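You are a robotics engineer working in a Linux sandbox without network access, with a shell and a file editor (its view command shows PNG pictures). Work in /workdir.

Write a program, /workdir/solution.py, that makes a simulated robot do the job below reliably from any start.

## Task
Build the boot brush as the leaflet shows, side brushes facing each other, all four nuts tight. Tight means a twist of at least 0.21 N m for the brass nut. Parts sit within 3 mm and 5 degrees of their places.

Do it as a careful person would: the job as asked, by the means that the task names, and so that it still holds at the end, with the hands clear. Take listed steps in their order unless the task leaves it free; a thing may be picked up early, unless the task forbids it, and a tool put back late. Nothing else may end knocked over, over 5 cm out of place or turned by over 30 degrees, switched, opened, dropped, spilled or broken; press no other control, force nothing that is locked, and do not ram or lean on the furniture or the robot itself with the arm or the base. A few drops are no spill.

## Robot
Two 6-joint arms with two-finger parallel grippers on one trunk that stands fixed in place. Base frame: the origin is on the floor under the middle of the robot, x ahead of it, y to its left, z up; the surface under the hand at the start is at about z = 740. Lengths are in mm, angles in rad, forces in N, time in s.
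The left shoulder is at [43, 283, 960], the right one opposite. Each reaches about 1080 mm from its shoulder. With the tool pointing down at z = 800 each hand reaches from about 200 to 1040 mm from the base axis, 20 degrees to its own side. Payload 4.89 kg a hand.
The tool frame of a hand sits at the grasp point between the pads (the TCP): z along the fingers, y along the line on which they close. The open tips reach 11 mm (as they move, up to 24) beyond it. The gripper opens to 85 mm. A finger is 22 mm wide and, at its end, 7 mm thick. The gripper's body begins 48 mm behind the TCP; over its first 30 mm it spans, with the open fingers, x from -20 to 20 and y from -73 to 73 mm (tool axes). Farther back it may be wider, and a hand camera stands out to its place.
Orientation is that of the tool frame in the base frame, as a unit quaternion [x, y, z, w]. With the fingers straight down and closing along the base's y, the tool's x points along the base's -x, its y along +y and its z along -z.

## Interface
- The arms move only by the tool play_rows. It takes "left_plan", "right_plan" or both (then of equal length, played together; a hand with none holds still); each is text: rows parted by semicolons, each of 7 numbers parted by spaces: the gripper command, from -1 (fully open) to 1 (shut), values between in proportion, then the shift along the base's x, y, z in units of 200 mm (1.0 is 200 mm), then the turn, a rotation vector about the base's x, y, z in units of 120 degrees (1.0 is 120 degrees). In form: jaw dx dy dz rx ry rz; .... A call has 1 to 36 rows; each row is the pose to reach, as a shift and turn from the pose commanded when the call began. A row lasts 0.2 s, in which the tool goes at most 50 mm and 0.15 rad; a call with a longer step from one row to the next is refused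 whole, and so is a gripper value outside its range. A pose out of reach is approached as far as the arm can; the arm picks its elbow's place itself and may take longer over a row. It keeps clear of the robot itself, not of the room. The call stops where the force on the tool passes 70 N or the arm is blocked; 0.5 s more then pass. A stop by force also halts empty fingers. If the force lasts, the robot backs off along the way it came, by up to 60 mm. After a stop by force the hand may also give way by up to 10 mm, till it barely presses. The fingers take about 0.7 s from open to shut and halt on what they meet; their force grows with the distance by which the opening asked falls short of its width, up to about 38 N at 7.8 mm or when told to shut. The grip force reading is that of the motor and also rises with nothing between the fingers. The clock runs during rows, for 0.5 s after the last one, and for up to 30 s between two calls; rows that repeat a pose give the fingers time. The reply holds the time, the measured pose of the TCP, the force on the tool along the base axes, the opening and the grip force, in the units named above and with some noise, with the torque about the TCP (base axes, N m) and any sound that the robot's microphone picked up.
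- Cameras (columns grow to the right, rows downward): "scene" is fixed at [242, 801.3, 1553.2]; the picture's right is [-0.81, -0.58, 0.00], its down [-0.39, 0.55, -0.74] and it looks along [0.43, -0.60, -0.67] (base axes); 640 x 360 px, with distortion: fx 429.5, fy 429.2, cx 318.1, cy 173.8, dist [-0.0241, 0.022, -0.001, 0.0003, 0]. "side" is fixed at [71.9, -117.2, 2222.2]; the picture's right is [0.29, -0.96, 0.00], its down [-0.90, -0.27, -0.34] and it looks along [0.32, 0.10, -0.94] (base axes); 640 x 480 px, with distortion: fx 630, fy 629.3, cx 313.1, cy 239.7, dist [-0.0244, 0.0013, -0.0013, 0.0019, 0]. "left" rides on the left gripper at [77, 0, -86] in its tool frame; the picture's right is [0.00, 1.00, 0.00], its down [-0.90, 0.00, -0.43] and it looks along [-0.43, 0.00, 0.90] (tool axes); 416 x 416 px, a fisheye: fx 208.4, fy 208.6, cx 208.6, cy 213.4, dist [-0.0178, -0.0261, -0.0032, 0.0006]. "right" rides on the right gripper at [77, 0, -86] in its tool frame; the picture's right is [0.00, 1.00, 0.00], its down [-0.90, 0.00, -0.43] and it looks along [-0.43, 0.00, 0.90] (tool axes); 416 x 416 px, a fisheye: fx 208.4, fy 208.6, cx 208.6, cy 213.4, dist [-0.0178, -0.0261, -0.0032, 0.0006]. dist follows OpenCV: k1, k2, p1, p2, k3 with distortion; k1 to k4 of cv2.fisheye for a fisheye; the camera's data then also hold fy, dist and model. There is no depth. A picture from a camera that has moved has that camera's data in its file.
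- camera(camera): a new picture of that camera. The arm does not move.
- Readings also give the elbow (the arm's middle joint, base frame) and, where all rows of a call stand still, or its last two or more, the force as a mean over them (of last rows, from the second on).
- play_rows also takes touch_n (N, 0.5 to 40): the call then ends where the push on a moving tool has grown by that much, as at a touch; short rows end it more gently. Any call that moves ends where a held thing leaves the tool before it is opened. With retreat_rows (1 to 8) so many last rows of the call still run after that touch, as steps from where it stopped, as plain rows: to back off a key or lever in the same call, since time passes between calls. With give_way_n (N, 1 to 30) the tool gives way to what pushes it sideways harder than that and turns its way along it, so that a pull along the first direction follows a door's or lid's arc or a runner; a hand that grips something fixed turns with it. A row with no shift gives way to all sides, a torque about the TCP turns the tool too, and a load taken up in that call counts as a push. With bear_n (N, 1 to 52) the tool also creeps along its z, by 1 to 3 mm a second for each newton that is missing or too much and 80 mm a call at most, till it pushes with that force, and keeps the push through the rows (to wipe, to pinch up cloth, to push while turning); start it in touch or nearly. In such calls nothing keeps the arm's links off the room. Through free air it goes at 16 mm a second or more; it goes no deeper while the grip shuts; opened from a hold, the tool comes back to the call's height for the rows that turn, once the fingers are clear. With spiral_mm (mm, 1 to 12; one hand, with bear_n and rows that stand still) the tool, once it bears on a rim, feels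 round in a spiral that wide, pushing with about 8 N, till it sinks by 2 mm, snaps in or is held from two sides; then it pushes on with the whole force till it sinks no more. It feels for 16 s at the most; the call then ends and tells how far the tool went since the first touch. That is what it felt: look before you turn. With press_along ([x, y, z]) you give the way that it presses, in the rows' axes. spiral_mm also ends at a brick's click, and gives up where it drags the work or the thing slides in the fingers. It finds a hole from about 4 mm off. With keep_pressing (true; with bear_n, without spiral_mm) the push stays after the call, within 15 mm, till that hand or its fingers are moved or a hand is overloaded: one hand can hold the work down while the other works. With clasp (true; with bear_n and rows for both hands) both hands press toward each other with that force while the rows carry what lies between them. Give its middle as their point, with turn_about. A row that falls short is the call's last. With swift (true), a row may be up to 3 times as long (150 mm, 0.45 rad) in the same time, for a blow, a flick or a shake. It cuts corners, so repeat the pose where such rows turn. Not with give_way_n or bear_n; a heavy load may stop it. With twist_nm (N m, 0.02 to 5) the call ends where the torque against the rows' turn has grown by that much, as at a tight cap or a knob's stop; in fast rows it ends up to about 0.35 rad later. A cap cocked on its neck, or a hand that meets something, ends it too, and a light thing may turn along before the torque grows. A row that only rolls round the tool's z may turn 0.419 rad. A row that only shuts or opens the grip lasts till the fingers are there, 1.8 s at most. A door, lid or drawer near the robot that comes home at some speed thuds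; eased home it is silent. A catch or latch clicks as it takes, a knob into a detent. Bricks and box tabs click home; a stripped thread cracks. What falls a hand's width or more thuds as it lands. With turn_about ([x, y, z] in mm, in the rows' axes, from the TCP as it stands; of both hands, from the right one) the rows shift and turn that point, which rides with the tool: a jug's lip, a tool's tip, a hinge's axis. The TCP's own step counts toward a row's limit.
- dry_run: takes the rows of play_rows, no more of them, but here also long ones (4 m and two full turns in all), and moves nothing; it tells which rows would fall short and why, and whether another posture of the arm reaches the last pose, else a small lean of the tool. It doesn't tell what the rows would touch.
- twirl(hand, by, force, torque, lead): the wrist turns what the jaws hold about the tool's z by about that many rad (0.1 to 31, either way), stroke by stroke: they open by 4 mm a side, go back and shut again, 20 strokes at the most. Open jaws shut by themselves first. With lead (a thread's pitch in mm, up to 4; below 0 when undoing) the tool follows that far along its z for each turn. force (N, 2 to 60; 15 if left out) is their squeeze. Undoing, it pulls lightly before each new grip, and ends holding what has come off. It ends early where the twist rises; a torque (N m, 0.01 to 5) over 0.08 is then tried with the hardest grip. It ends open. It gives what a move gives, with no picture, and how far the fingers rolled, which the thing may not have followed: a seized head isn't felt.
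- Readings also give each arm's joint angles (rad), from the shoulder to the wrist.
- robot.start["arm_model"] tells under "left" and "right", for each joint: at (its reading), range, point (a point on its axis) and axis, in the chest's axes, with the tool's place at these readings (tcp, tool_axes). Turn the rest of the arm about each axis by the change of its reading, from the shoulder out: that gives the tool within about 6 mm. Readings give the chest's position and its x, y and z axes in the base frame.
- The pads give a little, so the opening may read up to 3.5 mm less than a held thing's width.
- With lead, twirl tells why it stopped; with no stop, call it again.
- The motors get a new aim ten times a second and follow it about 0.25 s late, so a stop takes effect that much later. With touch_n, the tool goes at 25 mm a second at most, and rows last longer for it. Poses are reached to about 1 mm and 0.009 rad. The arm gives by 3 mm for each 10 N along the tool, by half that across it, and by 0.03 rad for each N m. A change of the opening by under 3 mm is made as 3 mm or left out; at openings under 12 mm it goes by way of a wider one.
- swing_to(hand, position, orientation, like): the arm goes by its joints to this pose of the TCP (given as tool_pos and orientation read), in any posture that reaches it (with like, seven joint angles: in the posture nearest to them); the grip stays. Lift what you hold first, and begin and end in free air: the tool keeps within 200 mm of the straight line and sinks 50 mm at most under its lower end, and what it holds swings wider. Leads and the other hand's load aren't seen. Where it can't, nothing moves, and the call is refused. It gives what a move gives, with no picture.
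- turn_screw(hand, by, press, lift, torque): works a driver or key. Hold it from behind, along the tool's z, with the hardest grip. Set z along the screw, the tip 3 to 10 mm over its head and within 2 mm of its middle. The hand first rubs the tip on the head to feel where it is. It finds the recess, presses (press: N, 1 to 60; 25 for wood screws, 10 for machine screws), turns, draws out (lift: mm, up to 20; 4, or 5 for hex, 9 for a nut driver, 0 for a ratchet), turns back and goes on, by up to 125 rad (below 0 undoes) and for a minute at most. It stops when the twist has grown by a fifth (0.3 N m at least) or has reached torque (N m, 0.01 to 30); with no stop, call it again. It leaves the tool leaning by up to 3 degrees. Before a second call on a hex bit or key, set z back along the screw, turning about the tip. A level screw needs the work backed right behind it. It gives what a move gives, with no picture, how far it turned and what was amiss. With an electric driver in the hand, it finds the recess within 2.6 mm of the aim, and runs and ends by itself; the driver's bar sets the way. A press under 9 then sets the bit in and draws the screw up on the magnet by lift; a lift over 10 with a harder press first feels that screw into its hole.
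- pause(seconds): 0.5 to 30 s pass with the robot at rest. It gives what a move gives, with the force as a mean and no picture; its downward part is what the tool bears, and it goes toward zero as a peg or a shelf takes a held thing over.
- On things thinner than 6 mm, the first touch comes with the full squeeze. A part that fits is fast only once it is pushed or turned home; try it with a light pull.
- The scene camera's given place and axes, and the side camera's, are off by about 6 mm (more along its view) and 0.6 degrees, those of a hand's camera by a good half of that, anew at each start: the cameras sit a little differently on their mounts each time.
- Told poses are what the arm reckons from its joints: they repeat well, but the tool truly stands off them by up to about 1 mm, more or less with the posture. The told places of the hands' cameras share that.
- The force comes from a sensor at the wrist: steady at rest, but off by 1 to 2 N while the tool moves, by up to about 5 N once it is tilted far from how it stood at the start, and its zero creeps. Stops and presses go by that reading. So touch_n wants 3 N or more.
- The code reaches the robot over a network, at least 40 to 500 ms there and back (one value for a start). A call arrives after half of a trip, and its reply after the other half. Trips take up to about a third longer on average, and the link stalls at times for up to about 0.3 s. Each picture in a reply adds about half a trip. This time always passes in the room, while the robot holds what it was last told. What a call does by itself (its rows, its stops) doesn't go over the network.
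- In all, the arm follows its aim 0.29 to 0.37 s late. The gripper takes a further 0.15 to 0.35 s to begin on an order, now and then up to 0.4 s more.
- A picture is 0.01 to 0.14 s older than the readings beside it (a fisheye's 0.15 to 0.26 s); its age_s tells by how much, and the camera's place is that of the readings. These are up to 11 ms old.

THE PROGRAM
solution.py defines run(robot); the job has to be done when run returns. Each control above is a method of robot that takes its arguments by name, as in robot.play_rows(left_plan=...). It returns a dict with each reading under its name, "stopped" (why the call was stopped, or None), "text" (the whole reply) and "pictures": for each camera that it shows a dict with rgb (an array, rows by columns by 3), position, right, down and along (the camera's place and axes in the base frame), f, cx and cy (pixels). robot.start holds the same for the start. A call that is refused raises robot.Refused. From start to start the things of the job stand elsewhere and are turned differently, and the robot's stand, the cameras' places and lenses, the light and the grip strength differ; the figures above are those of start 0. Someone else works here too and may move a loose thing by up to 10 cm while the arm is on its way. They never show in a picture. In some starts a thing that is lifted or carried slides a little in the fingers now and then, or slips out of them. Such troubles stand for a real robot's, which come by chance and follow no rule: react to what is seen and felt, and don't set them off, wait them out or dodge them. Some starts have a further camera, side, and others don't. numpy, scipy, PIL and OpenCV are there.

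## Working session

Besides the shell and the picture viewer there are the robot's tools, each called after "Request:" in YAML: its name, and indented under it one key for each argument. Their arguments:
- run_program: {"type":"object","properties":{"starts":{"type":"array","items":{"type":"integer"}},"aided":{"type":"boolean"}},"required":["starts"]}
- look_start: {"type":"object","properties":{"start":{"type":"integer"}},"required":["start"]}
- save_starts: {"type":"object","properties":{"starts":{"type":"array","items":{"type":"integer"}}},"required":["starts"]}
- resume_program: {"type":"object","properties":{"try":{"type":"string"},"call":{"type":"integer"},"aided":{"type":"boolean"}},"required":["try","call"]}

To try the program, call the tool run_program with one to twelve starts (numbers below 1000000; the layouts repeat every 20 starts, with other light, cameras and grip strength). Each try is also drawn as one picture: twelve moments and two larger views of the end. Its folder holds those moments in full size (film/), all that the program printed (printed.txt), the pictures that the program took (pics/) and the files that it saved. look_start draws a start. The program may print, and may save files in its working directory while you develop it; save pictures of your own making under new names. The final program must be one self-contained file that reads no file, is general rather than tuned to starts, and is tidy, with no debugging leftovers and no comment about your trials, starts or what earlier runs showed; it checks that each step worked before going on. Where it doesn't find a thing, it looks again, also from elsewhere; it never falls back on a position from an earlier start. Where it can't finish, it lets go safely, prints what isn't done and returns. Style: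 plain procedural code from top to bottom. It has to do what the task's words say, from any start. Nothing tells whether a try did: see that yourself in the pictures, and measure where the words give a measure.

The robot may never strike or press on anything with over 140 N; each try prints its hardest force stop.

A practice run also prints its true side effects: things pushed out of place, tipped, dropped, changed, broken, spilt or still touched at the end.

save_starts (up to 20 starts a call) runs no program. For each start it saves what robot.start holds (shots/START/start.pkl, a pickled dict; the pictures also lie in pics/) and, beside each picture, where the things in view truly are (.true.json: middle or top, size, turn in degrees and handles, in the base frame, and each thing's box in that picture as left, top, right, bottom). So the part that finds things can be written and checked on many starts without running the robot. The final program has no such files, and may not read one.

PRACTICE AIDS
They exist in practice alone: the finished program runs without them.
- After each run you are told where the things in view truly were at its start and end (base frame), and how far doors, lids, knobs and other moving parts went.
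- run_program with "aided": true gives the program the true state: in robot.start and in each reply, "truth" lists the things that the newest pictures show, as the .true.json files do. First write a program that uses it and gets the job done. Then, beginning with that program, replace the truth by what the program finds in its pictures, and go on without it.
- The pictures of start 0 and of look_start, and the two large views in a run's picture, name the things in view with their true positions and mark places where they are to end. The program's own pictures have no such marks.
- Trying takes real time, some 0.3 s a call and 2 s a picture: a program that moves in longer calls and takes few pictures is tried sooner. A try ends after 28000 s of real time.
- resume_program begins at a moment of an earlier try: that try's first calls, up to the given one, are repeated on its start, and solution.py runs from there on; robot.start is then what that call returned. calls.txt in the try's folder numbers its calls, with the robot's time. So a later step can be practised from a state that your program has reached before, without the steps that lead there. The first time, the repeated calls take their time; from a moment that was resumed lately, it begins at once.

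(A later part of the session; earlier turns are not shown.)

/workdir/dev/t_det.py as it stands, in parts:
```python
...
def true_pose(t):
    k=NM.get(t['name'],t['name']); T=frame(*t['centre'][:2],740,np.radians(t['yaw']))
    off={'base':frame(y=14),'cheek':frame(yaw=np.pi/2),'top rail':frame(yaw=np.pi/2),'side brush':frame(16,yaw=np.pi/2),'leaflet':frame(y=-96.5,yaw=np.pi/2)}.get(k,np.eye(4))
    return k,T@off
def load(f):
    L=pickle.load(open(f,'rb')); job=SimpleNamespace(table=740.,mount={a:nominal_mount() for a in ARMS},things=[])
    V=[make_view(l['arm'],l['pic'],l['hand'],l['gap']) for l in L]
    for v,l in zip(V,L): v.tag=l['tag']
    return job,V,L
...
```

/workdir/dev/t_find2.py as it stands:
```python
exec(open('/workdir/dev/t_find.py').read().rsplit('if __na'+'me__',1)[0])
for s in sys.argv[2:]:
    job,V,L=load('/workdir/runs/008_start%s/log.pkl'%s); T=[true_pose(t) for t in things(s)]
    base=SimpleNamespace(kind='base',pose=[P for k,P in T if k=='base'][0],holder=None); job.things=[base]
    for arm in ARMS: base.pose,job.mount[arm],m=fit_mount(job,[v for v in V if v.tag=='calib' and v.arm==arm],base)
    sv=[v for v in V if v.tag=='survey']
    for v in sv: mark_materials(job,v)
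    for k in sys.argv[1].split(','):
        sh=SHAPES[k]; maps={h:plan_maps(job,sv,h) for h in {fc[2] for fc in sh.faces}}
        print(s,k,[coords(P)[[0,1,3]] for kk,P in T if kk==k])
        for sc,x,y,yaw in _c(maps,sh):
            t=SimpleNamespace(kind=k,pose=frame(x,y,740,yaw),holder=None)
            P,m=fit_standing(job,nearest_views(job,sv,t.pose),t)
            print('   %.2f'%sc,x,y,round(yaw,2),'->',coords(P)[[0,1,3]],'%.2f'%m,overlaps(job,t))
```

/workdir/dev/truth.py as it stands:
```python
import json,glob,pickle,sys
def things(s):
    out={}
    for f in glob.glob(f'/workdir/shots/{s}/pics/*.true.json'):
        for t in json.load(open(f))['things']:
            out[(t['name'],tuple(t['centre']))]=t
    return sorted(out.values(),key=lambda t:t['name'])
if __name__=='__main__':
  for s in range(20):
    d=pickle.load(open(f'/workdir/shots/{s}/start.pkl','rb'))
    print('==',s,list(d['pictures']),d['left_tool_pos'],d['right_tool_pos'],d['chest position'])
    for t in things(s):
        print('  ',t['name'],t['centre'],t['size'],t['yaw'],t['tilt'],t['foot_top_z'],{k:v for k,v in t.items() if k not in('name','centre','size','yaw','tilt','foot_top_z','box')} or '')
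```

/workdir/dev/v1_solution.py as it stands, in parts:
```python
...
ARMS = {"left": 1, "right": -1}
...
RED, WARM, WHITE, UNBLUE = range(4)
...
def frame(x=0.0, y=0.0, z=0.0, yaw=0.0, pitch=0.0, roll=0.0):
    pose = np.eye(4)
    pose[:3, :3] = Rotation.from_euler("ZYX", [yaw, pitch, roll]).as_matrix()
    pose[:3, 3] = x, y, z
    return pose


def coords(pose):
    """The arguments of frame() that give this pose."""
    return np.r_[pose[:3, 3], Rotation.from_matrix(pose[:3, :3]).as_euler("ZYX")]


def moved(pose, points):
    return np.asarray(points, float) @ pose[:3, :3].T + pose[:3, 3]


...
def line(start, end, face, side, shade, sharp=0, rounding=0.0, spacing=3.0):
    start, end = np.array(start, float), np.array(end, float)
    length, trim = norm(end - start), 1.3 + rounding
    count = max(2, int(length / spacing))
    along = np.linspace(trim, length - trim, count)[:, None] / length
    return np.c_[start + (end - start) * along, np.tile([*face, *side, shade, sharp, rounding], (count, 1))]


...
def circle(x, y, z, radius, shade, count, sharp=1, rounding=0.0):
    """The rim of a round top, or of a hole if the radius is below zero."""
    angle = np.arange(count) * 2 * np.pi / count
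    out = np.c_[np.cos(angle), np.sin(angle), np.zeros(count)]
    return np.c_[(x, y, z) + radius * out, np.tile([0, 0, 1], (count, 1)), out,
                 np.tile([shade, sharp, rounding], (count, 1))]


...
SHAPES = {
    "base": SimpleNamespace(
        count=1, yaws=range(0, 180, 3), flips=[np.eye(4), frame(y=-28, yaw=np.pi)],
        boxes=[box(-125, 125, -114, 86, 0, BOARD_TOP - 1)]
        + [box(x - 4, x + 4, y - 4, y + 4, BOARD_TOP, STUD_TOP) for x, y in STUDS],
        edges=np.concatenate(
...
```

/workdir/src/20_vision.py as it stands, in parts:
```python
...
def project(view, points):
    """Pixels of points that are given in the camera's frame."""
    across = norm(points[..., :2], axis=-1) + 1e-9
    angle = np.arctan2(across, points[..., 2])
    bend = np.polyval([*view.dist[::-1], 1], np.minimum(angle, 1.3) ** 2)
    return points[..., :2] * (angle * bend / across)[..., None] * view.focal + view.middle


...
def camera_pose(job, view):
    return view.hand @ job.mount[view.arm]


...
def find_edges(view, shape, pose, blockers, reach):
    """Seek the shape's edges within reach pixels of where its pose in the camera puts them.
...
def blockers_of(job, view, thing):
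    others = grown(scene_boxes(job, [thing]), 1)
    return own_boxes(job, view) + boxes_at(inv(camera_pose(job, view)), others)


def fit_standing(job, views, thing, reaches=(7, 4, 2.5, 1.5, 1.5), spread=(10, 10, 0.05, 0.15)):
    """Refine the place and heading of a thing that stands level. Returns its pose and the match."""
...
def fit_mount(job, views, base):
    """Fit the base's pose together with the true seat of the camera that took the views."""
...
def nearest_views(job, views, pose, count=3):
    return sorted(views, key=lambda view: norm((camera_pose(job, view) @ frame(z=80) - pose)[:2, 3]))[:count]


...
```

View /workdir/start0/pics/000_side.png

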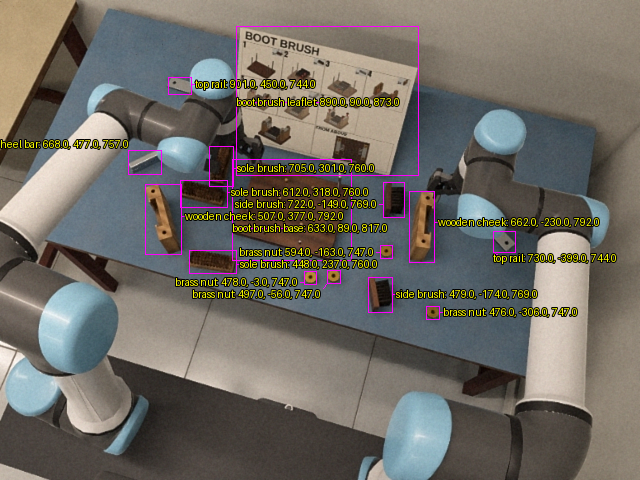

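```bash
cd /workdir && python3 dev/t_find2.py leaflet 0 1 2 3 8 15; cat dev/vv.py; python3 - <<'E'
import sys; sys.path.insert(0,'/workdir/dev')
from truth import things
for s in range(20):
    print(s,[(t['centre'],t['size'],t['yaw']) for t in things(s) if 'leaflet' in t['name']],[(t['centre'][:2],t['yaw']) for t in things(s) if 'base' in t['name']], len(things(s)), sorted({t['name'] for t in things(s)}-{'boot brush base','wooden cheek','brass nut','boot brush leaflet','sole brush','heel bar','top rail','side brush'}))
E
```

```text
0 leaflet [array([793.51,  88.32,   0.02])]
   0.79 785.0 87.5 0.0 -> [793.94  88.     0.01] 0.42 False
   0.63 852.5 235.0 -0.49 -> [854.51 233.42  -0.5 ] 0.10 False
   0.63 837.5 -32.5 0.42 -> [841.68 -29.52   0.46] 0.15 False
   0.62 825.0 330.0 -0.35 -> [825.77 325.4   -0.35] 0.13 False
1 leaflet [array([865.74, -50.73,   0.07])]
   0.72 862.5 -47.5 0.0 -> [866.8  -49.95   0.06] 0.49 False
   0.65 915.0 100.0 -0.42 -> [904.45  99.39  -0.36] 0.14 False
   0.62 925.0 -170.0 0.52 -> [ 926.93 -173.45    0.49] 0.18 False
   0.54 915.0 -212.5 0.38 -> [ 904.46 -202.74    0.26] 0.26 False
2 leaflet [array([709.63,  46.95,   0.05])]
   0.76 705.0 47.5 0.03 -> [709.53  43.22   0.05] 0.32 False
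   0.65 752.5 190.0 -0.42 -> [754.04 190.66  -0.43] 0.10 False
   0.64 762.5 -85.0 0.49 -> [756.49 -82.3    0.42] 0.10 False
   0.54 912.5 495.0 0.0 -> [926.9  493.86  -0.08] 0.00 False
3 leaflet [array([747.74, 122.27,   0.07])]
   0.78 742.5 122.5 0.07 -> [748.45 121.13   0.07] 0.31 False
   0.65 785.0 262.5 -0.35 -> [786.47 272.18  -0.41] 0.09 False
   0.64 957.5 -337.5 0.0 -> [ 953.21 -342.77   -0.  ] 0.10 False
   0.62 812.5 -20.0 0.52 -> [816.56 -19.12   0.52] 0.15 False
8 leaflet []
   0.76 850.0 57.5 -0.07 -> [857.74  56.62  -0.11] 0.38 False
   0.66 912.5 172.5 -0.52 -> [913.95 178.29  -0.56] 0.13 False
   0.64 892.5 -72.5 0.35 -> [897.91 -75.94   0.37] 0.14 False
   0.51 915.0 237.5 -0.45 -> [898.37 226.18  -0.33] 0.16 False
15 leaflet [array([843.51,  68.32,   0.02])]
   0.76 837.5 65.0 0.03 -> [844.55  65.26   0.02] 0.46 False
   0.55 927.5 252.5 -0.52 -> [931.55 250.39  -0.57] 0.10 False
   0.54 930.0 -110.0 0.52 -> [ 932.96 -111.2     0.49] 0.11 False
   0.53 1055.0 -392.5 0.0 -> [1054.77 -391.22    0.  ] 0.03 False
import sys,pickle
exec(open('/workdir/dev/e_head.py').read())
def loadrun(d):
    L=pickle.load(open(d+'/log.pkl','rb')); job=SimpleNamespace(table=740.,mount=L['mount'],things=L['things']); return job,L['views']
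def img(v,scale=1.5,crop=None,gain=1):
    im=np.clip(v.rgb*gain,0,255).astype(np.uint8)
    if crop: im=im[crop[1]:crop[3],crop[0]:crop[2]]
    return cv2.resize(im,None,fx=scale,fy=scale,interpolation=cv2.INTER_CUBIC)
def sheet(ims,cols,out='/workdir/dev/m.png'):
    h=max(i.shape[0] for i in ims); w=max(i.shape[1] for i in ims)
    W=np.zeros((h*((len(ims)+cols-1)//cols),w*min(cols,len(ims)),3),np.uint8)
    for k,i in enumerate(ims): W[h*(k//cols):h*(k//cols)+i.shape[0],w*(k%cols):w*(k%cols)+i.shape[1]]=i
    cv2.imwrite(out,W[...,::-1])
if __name__=='__main__':
    job,V=loadrun(sys.argv[1]); tags=sys.argv[4].split(',')
    sheet([img(v,float(sys.argv[3])) for v in V if v.tag in tags],int(sys.argv[2]))
def overlay(job,v,kind,pose,scale=4,half=70,reach=2,blockers=None,centre=None,gain=1):
    """pose: in base frame"""
    P=inv(camera_pose(job,v))@pose
    c=project(v,moved(P,centre if centre is not None else [0,0,10]))
    x0,y0=np.clip((c-half).astype(int),0,416-2*half)
    im=img(v,scale,(x0,y0,x0+2*half,y0+2*half),gain)
    p,px,n,cnt=find_edges(v,SHAPES[kind],P,own_boxes(job,v) if blockers is None else blockers,reach)
    if len(p):
        for a,b in zip(project(v,moved(P,p)),px):
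            cv2.circle(im,tuple(np.round((a-[x0,y0]+.5)*scale-.5).astype(int)),1,(0,255,0),-1)
            cv2.circle(im,tuple(np.round((b-[x0,y0]+.5)*scale-.5).astype(int)),1,(255,0,0),-1)
    return im
0 [([890.0, 90.0, 873.0], [420.0, 193.0, 265.0], -89.0)] [([633.0, 89.0], -90.0)] 16 []
1 [([962.0, -44.0, 873.0], [420.0, 193.0, 265.0], -86.0)] [([575.0, -68.0], -88.0)] 16 []
2 [([806.0, 52.0, 873.0], [420.0, 193.0, 265.0], -87.0)] [([475.0, 80.0], -90.0)] 16 []
3 [([844.0, 129.0, 873.0], [420.0, 193.0, 265.0], -86.0)] [([579.0, 67.0], 78.0)] 16 []
4 [([820.0, -7.0, 873.0], [420.0, 193.0, 265.0], -90.0)] [([485.0, -58.0], -90.0)] 16 []
5 [([915.0, 50.0, 873.0], [420.0, 193.0, 265.0], -89.0)] [([575.0, 80.0], -90.0)] 16 []
6 [([814.0, 94.0, 873.0], [420.0, 193.0, 265.0], -92.0)] [([470.0, 105.0], -89.0)] 16 []
7 [([872.0, -112.0, 873.0], [420.0, 193.0, 265.0], -92.0)] [([525.0, -70.0], -90.0)] 16 []
8 [] [([682.0, 106.0], 91.0)] 15 []
9 [([899.0, -59.0, 873.0], [420.0, 193.0, 265.0], -97.0)] [([575.0, 30.0], -90.0)] 16 []
10 [([843.0, 3.0, 873.0], [420.0, 193.0, 265.0], -91.0)] [([524.0, -25.0], -90.0)] 16 []
11 [([837.0, 14.0, 873.0], [420.0, 193.0, 265.0], -91.0)] [([567.0, 63.0], -4.0)] 16 []
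12 [([860.0, -42.0, 873.0], [420.0, 193.0, 265.0], -86.0)] [([503.0, 27.0], -83.0)] 16 []
13 [] [([671.0, -66.0], -92.0)] 15 []
14 [] [([656.0, 63.0], -100.0)] 15 []
15 [([940.0, 70.0, 873.0], [420.0, 193.0, 265.0], -89.0)] [([689.0, 55.0], -177.0)] 16 []
16 [([939.0, -12.0, 873.0], [420.0, 193.0, 265.0], -96.0)] [([659.0, 10.0], -175.0)] 16 []
17 [([845.0, -5.0, 873.0], [420.0, 193.0, 265.0], -91.0)] [([528.0, -51.0], -90.0)] 16 []
18 [([793.0, 76.0, 873.0], [420.0, 193.0, 265.0], -91.0)] [([550.0, 0.0], 87.0)] 16 []
19 [([949.0, 74.0, 873.0], [420.0, 193.0, 265.0], -87.0)] [([642.0, 47.0], -179.0)] 16 []
```

```bash
cd /workdir && cat > dev/t_leaf.py <<'E'
exec(open('/workdir/dev/t_find.py').read().rsplit('if __na'+'me__',1)[0])
def sheet(ims,cols,out='/workdir/dev/m.png'):
    h=max(i.shape[0] for i in ims); w=max(i.shape[1] for i in ims)
    W=np.zeros((h*((len(ims)+cols-1)//cols),w*min(cols,len(ims)),3),np.uint8)
    for k,i in enumerate(ims): W[h*(k//cols):h*(k//cols)+i.shape[0],w*(k%cols):w*(k%cols)+i.shape[1]]=i
    cv2.imwrite(out,W[...,::-1])
ims=[]
for s in sys.argv[1:]:
    job,V,L=load('/workdir/runs/008_start%s/log.pkl'%s); T=[true_pose(t) for t in things(s)]
    base=SimpleNamespace(kind='base',pose=[P for k,P in T if k=='base'][0],holder=None); job.things=[base]
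    for arm in ARMS: base.pose,job.mount[arm],m=fit_mount(job,[v for v in V if v.tag=='calib' and v.arm==arm],base)
    sv=[v for v in V if v.tag=='survey']
    P=[P for k,P in T if k=='leaflet'][0]; t=SimpleNamespace(kind='leaflet',pose=P,holder=None)
    for v in nearest_views(job,sv,P):
        im=np.clip(v.rgb,0,255).astype(np.uint8).copy(); Q=inv(camera_pose(job,v))@P
        q,px,n,cnt=find_edges(v,SHAPES['leaflet'],Q,blockers_of(job,v,t),4)
        for a,b in zip(project(v,moved(Q,q)),px):
            cv2.circle(im,tuple(np.round(a).astype(int)),1,(0,255,0),-1); cv2.circle(im,tuple(np.round(b).astype(int)),1,(255,0,0),-1)
        ims.append(im)
sheet(ims,3)
E
python3 dev/t_leaf.py 2 3
```

```text
(no output)
```

View /workdir/dev/m.png

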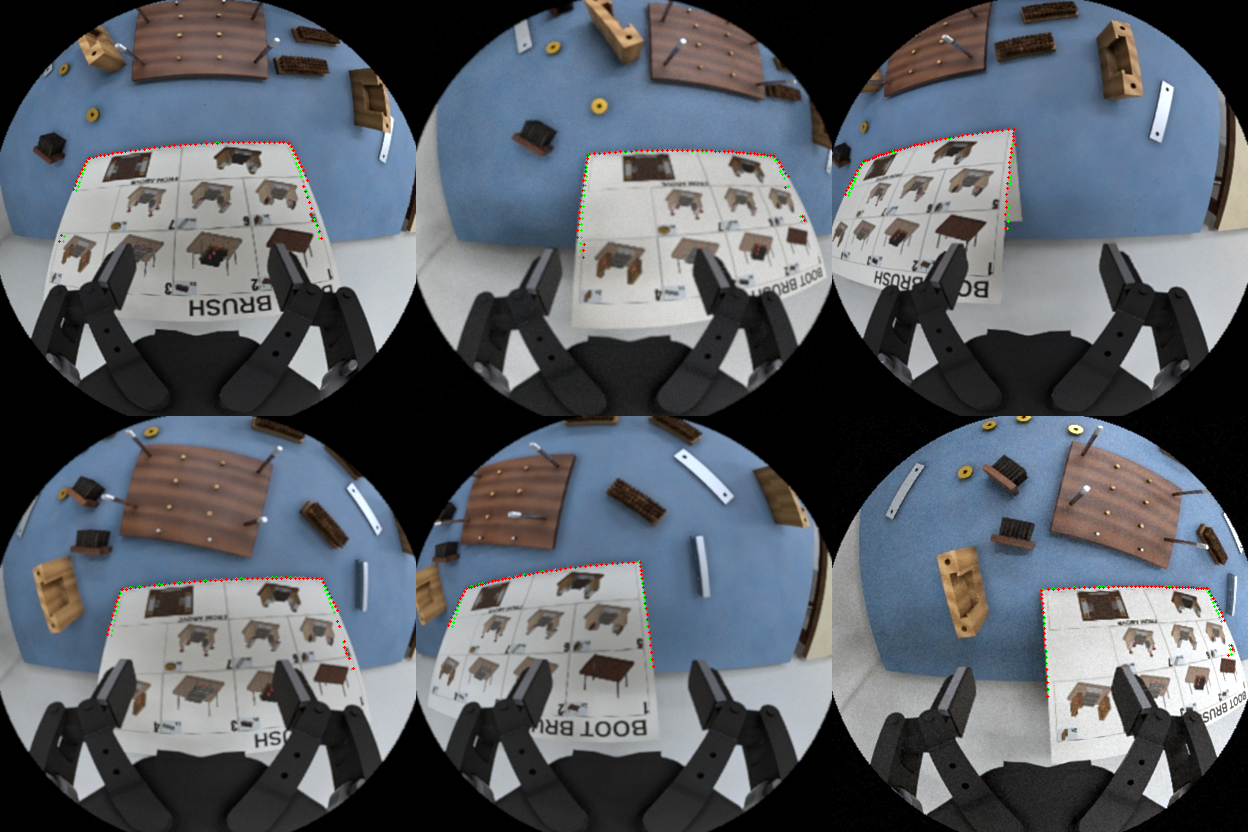

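```bash
cd /workdir && cat > dev/t_leaf2.py <<'E'
exec(open('/workdir/dev/t_find.py').read().rsplit('if __na'+'me__',1)[0])
D=[]
for s in '0 1 2 3 15'.split():
    job,V,L=load('/workdir/runs/008_start%s/log.pkl'%s); T=[true_pose(t) for t in things(s)]
    base=SimpleNamespace(kind='base',pose=[P for k,P in T if k=='base'][0],holder=None); job.things=[base]
    for arm in ARMS: base.pose,job.mount[arm],m=fit_mount(job,[v for v in V if v.tag=='calib' and v.arm==arm],base)
    D.append((job,[v for v in V if v.tag=='survey'],[P for k,P in T if k=='leaflet'][0]))
for th in (54,58,61,63,65,68,70,72,75):
    a=np.radians(th); c,s_=np.cos(a),np.sin(a)
    SHAPES['leaflet'].edges=np.concatenate([line((0,-210,1),(0,210,1),(-s_,0,c),(-c,0,-s_),RED,1,spacing=10)]+[line((0,s*210,1),(150*c,s*210,150*s_),(-s_,0,c),(0,s,0),RED,1,spacing=10) for s in(-1,1)])
    SHAPES['leaflet'].boxes=[(frame(132.5*c/s_,0,132.5,pitch=-a)@frame(z=-20),np.array([132.5/s_,212.,20.]))]
    o=[]
    for job,sv,P in D:
        t=SimpleNamespace(kind='leaflet',pose=P,holder=None); Q,m=fit_standing(job,nearest_views(job,sv,P),t); o.append('%s %.2f'%(coords(inv(P)@Q)[:2],m))
    print(th,*o)
E
python3 dev/t_leaf2.py
```

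```text
54 [ 0.43 -0.7 ] 0.38 [1.13 0.87] 0.52 [-0.3  -2.49] 0.37 [0.62 0.85] 0.33 [ 0.99 -2.98] 0.43
58 [ 0.42 -0.4 ] 0.49 [1.11 1.08] 0.53 [-0.36 -1.37] 0.48 [ 0.61 -1.  ] 0.42 [ 0.99 -2.12] 0.49
61 [0.3  0.77] 0.93 [1.02 0.43] 0.88 [-0.48  0.31] 0.88 [ 0.52 -0.34] 0.99 [ 0.87 -1.33] 0.62
63 [0.46 0.97] 0.92 [ 1.09 -0.52] 0.97 [-0.27  0.66] 0.88 [ 0.66 -0.52] 0.87 [ 0.96 -0.78] 0.88
65 [0.47 1.09] 0.70 [ 1.12 -1.04] 0.88 [-0.26  1.45] 0.62 [ 0.66 -0.73] 0.65 [ 1.01 -0.53] 0.72
68 [0.47 1.35] 0.58 [ 1.14 -1.45] 0.74 [-0.28  2.29] 0.44 [ 0.66 -0.94] 0.54 [ 1.01 -0.13] 0.57
70 [0.47 1.39] 0.54 [ 1.14 -1.71] 0.66 [-0.28  2.68] 0.35 [ 0.66 -0.96] 0.52 [1.  0.3] 0.46
72 [0.47 1.42] 0.52 [ 1.14 -1.88] 0.60 [-0.29  3.43] 0.28 [ 0.66 -0.99] 0.49 [1.   0.45] 0.41
75 [0.48 1.51] 0.42 [ 1.14 -2.23] 0.53 [-0.29  4.87] 0.23 [ 0.66 -0.92] 0.44 [1.   0.56] 0.33
```

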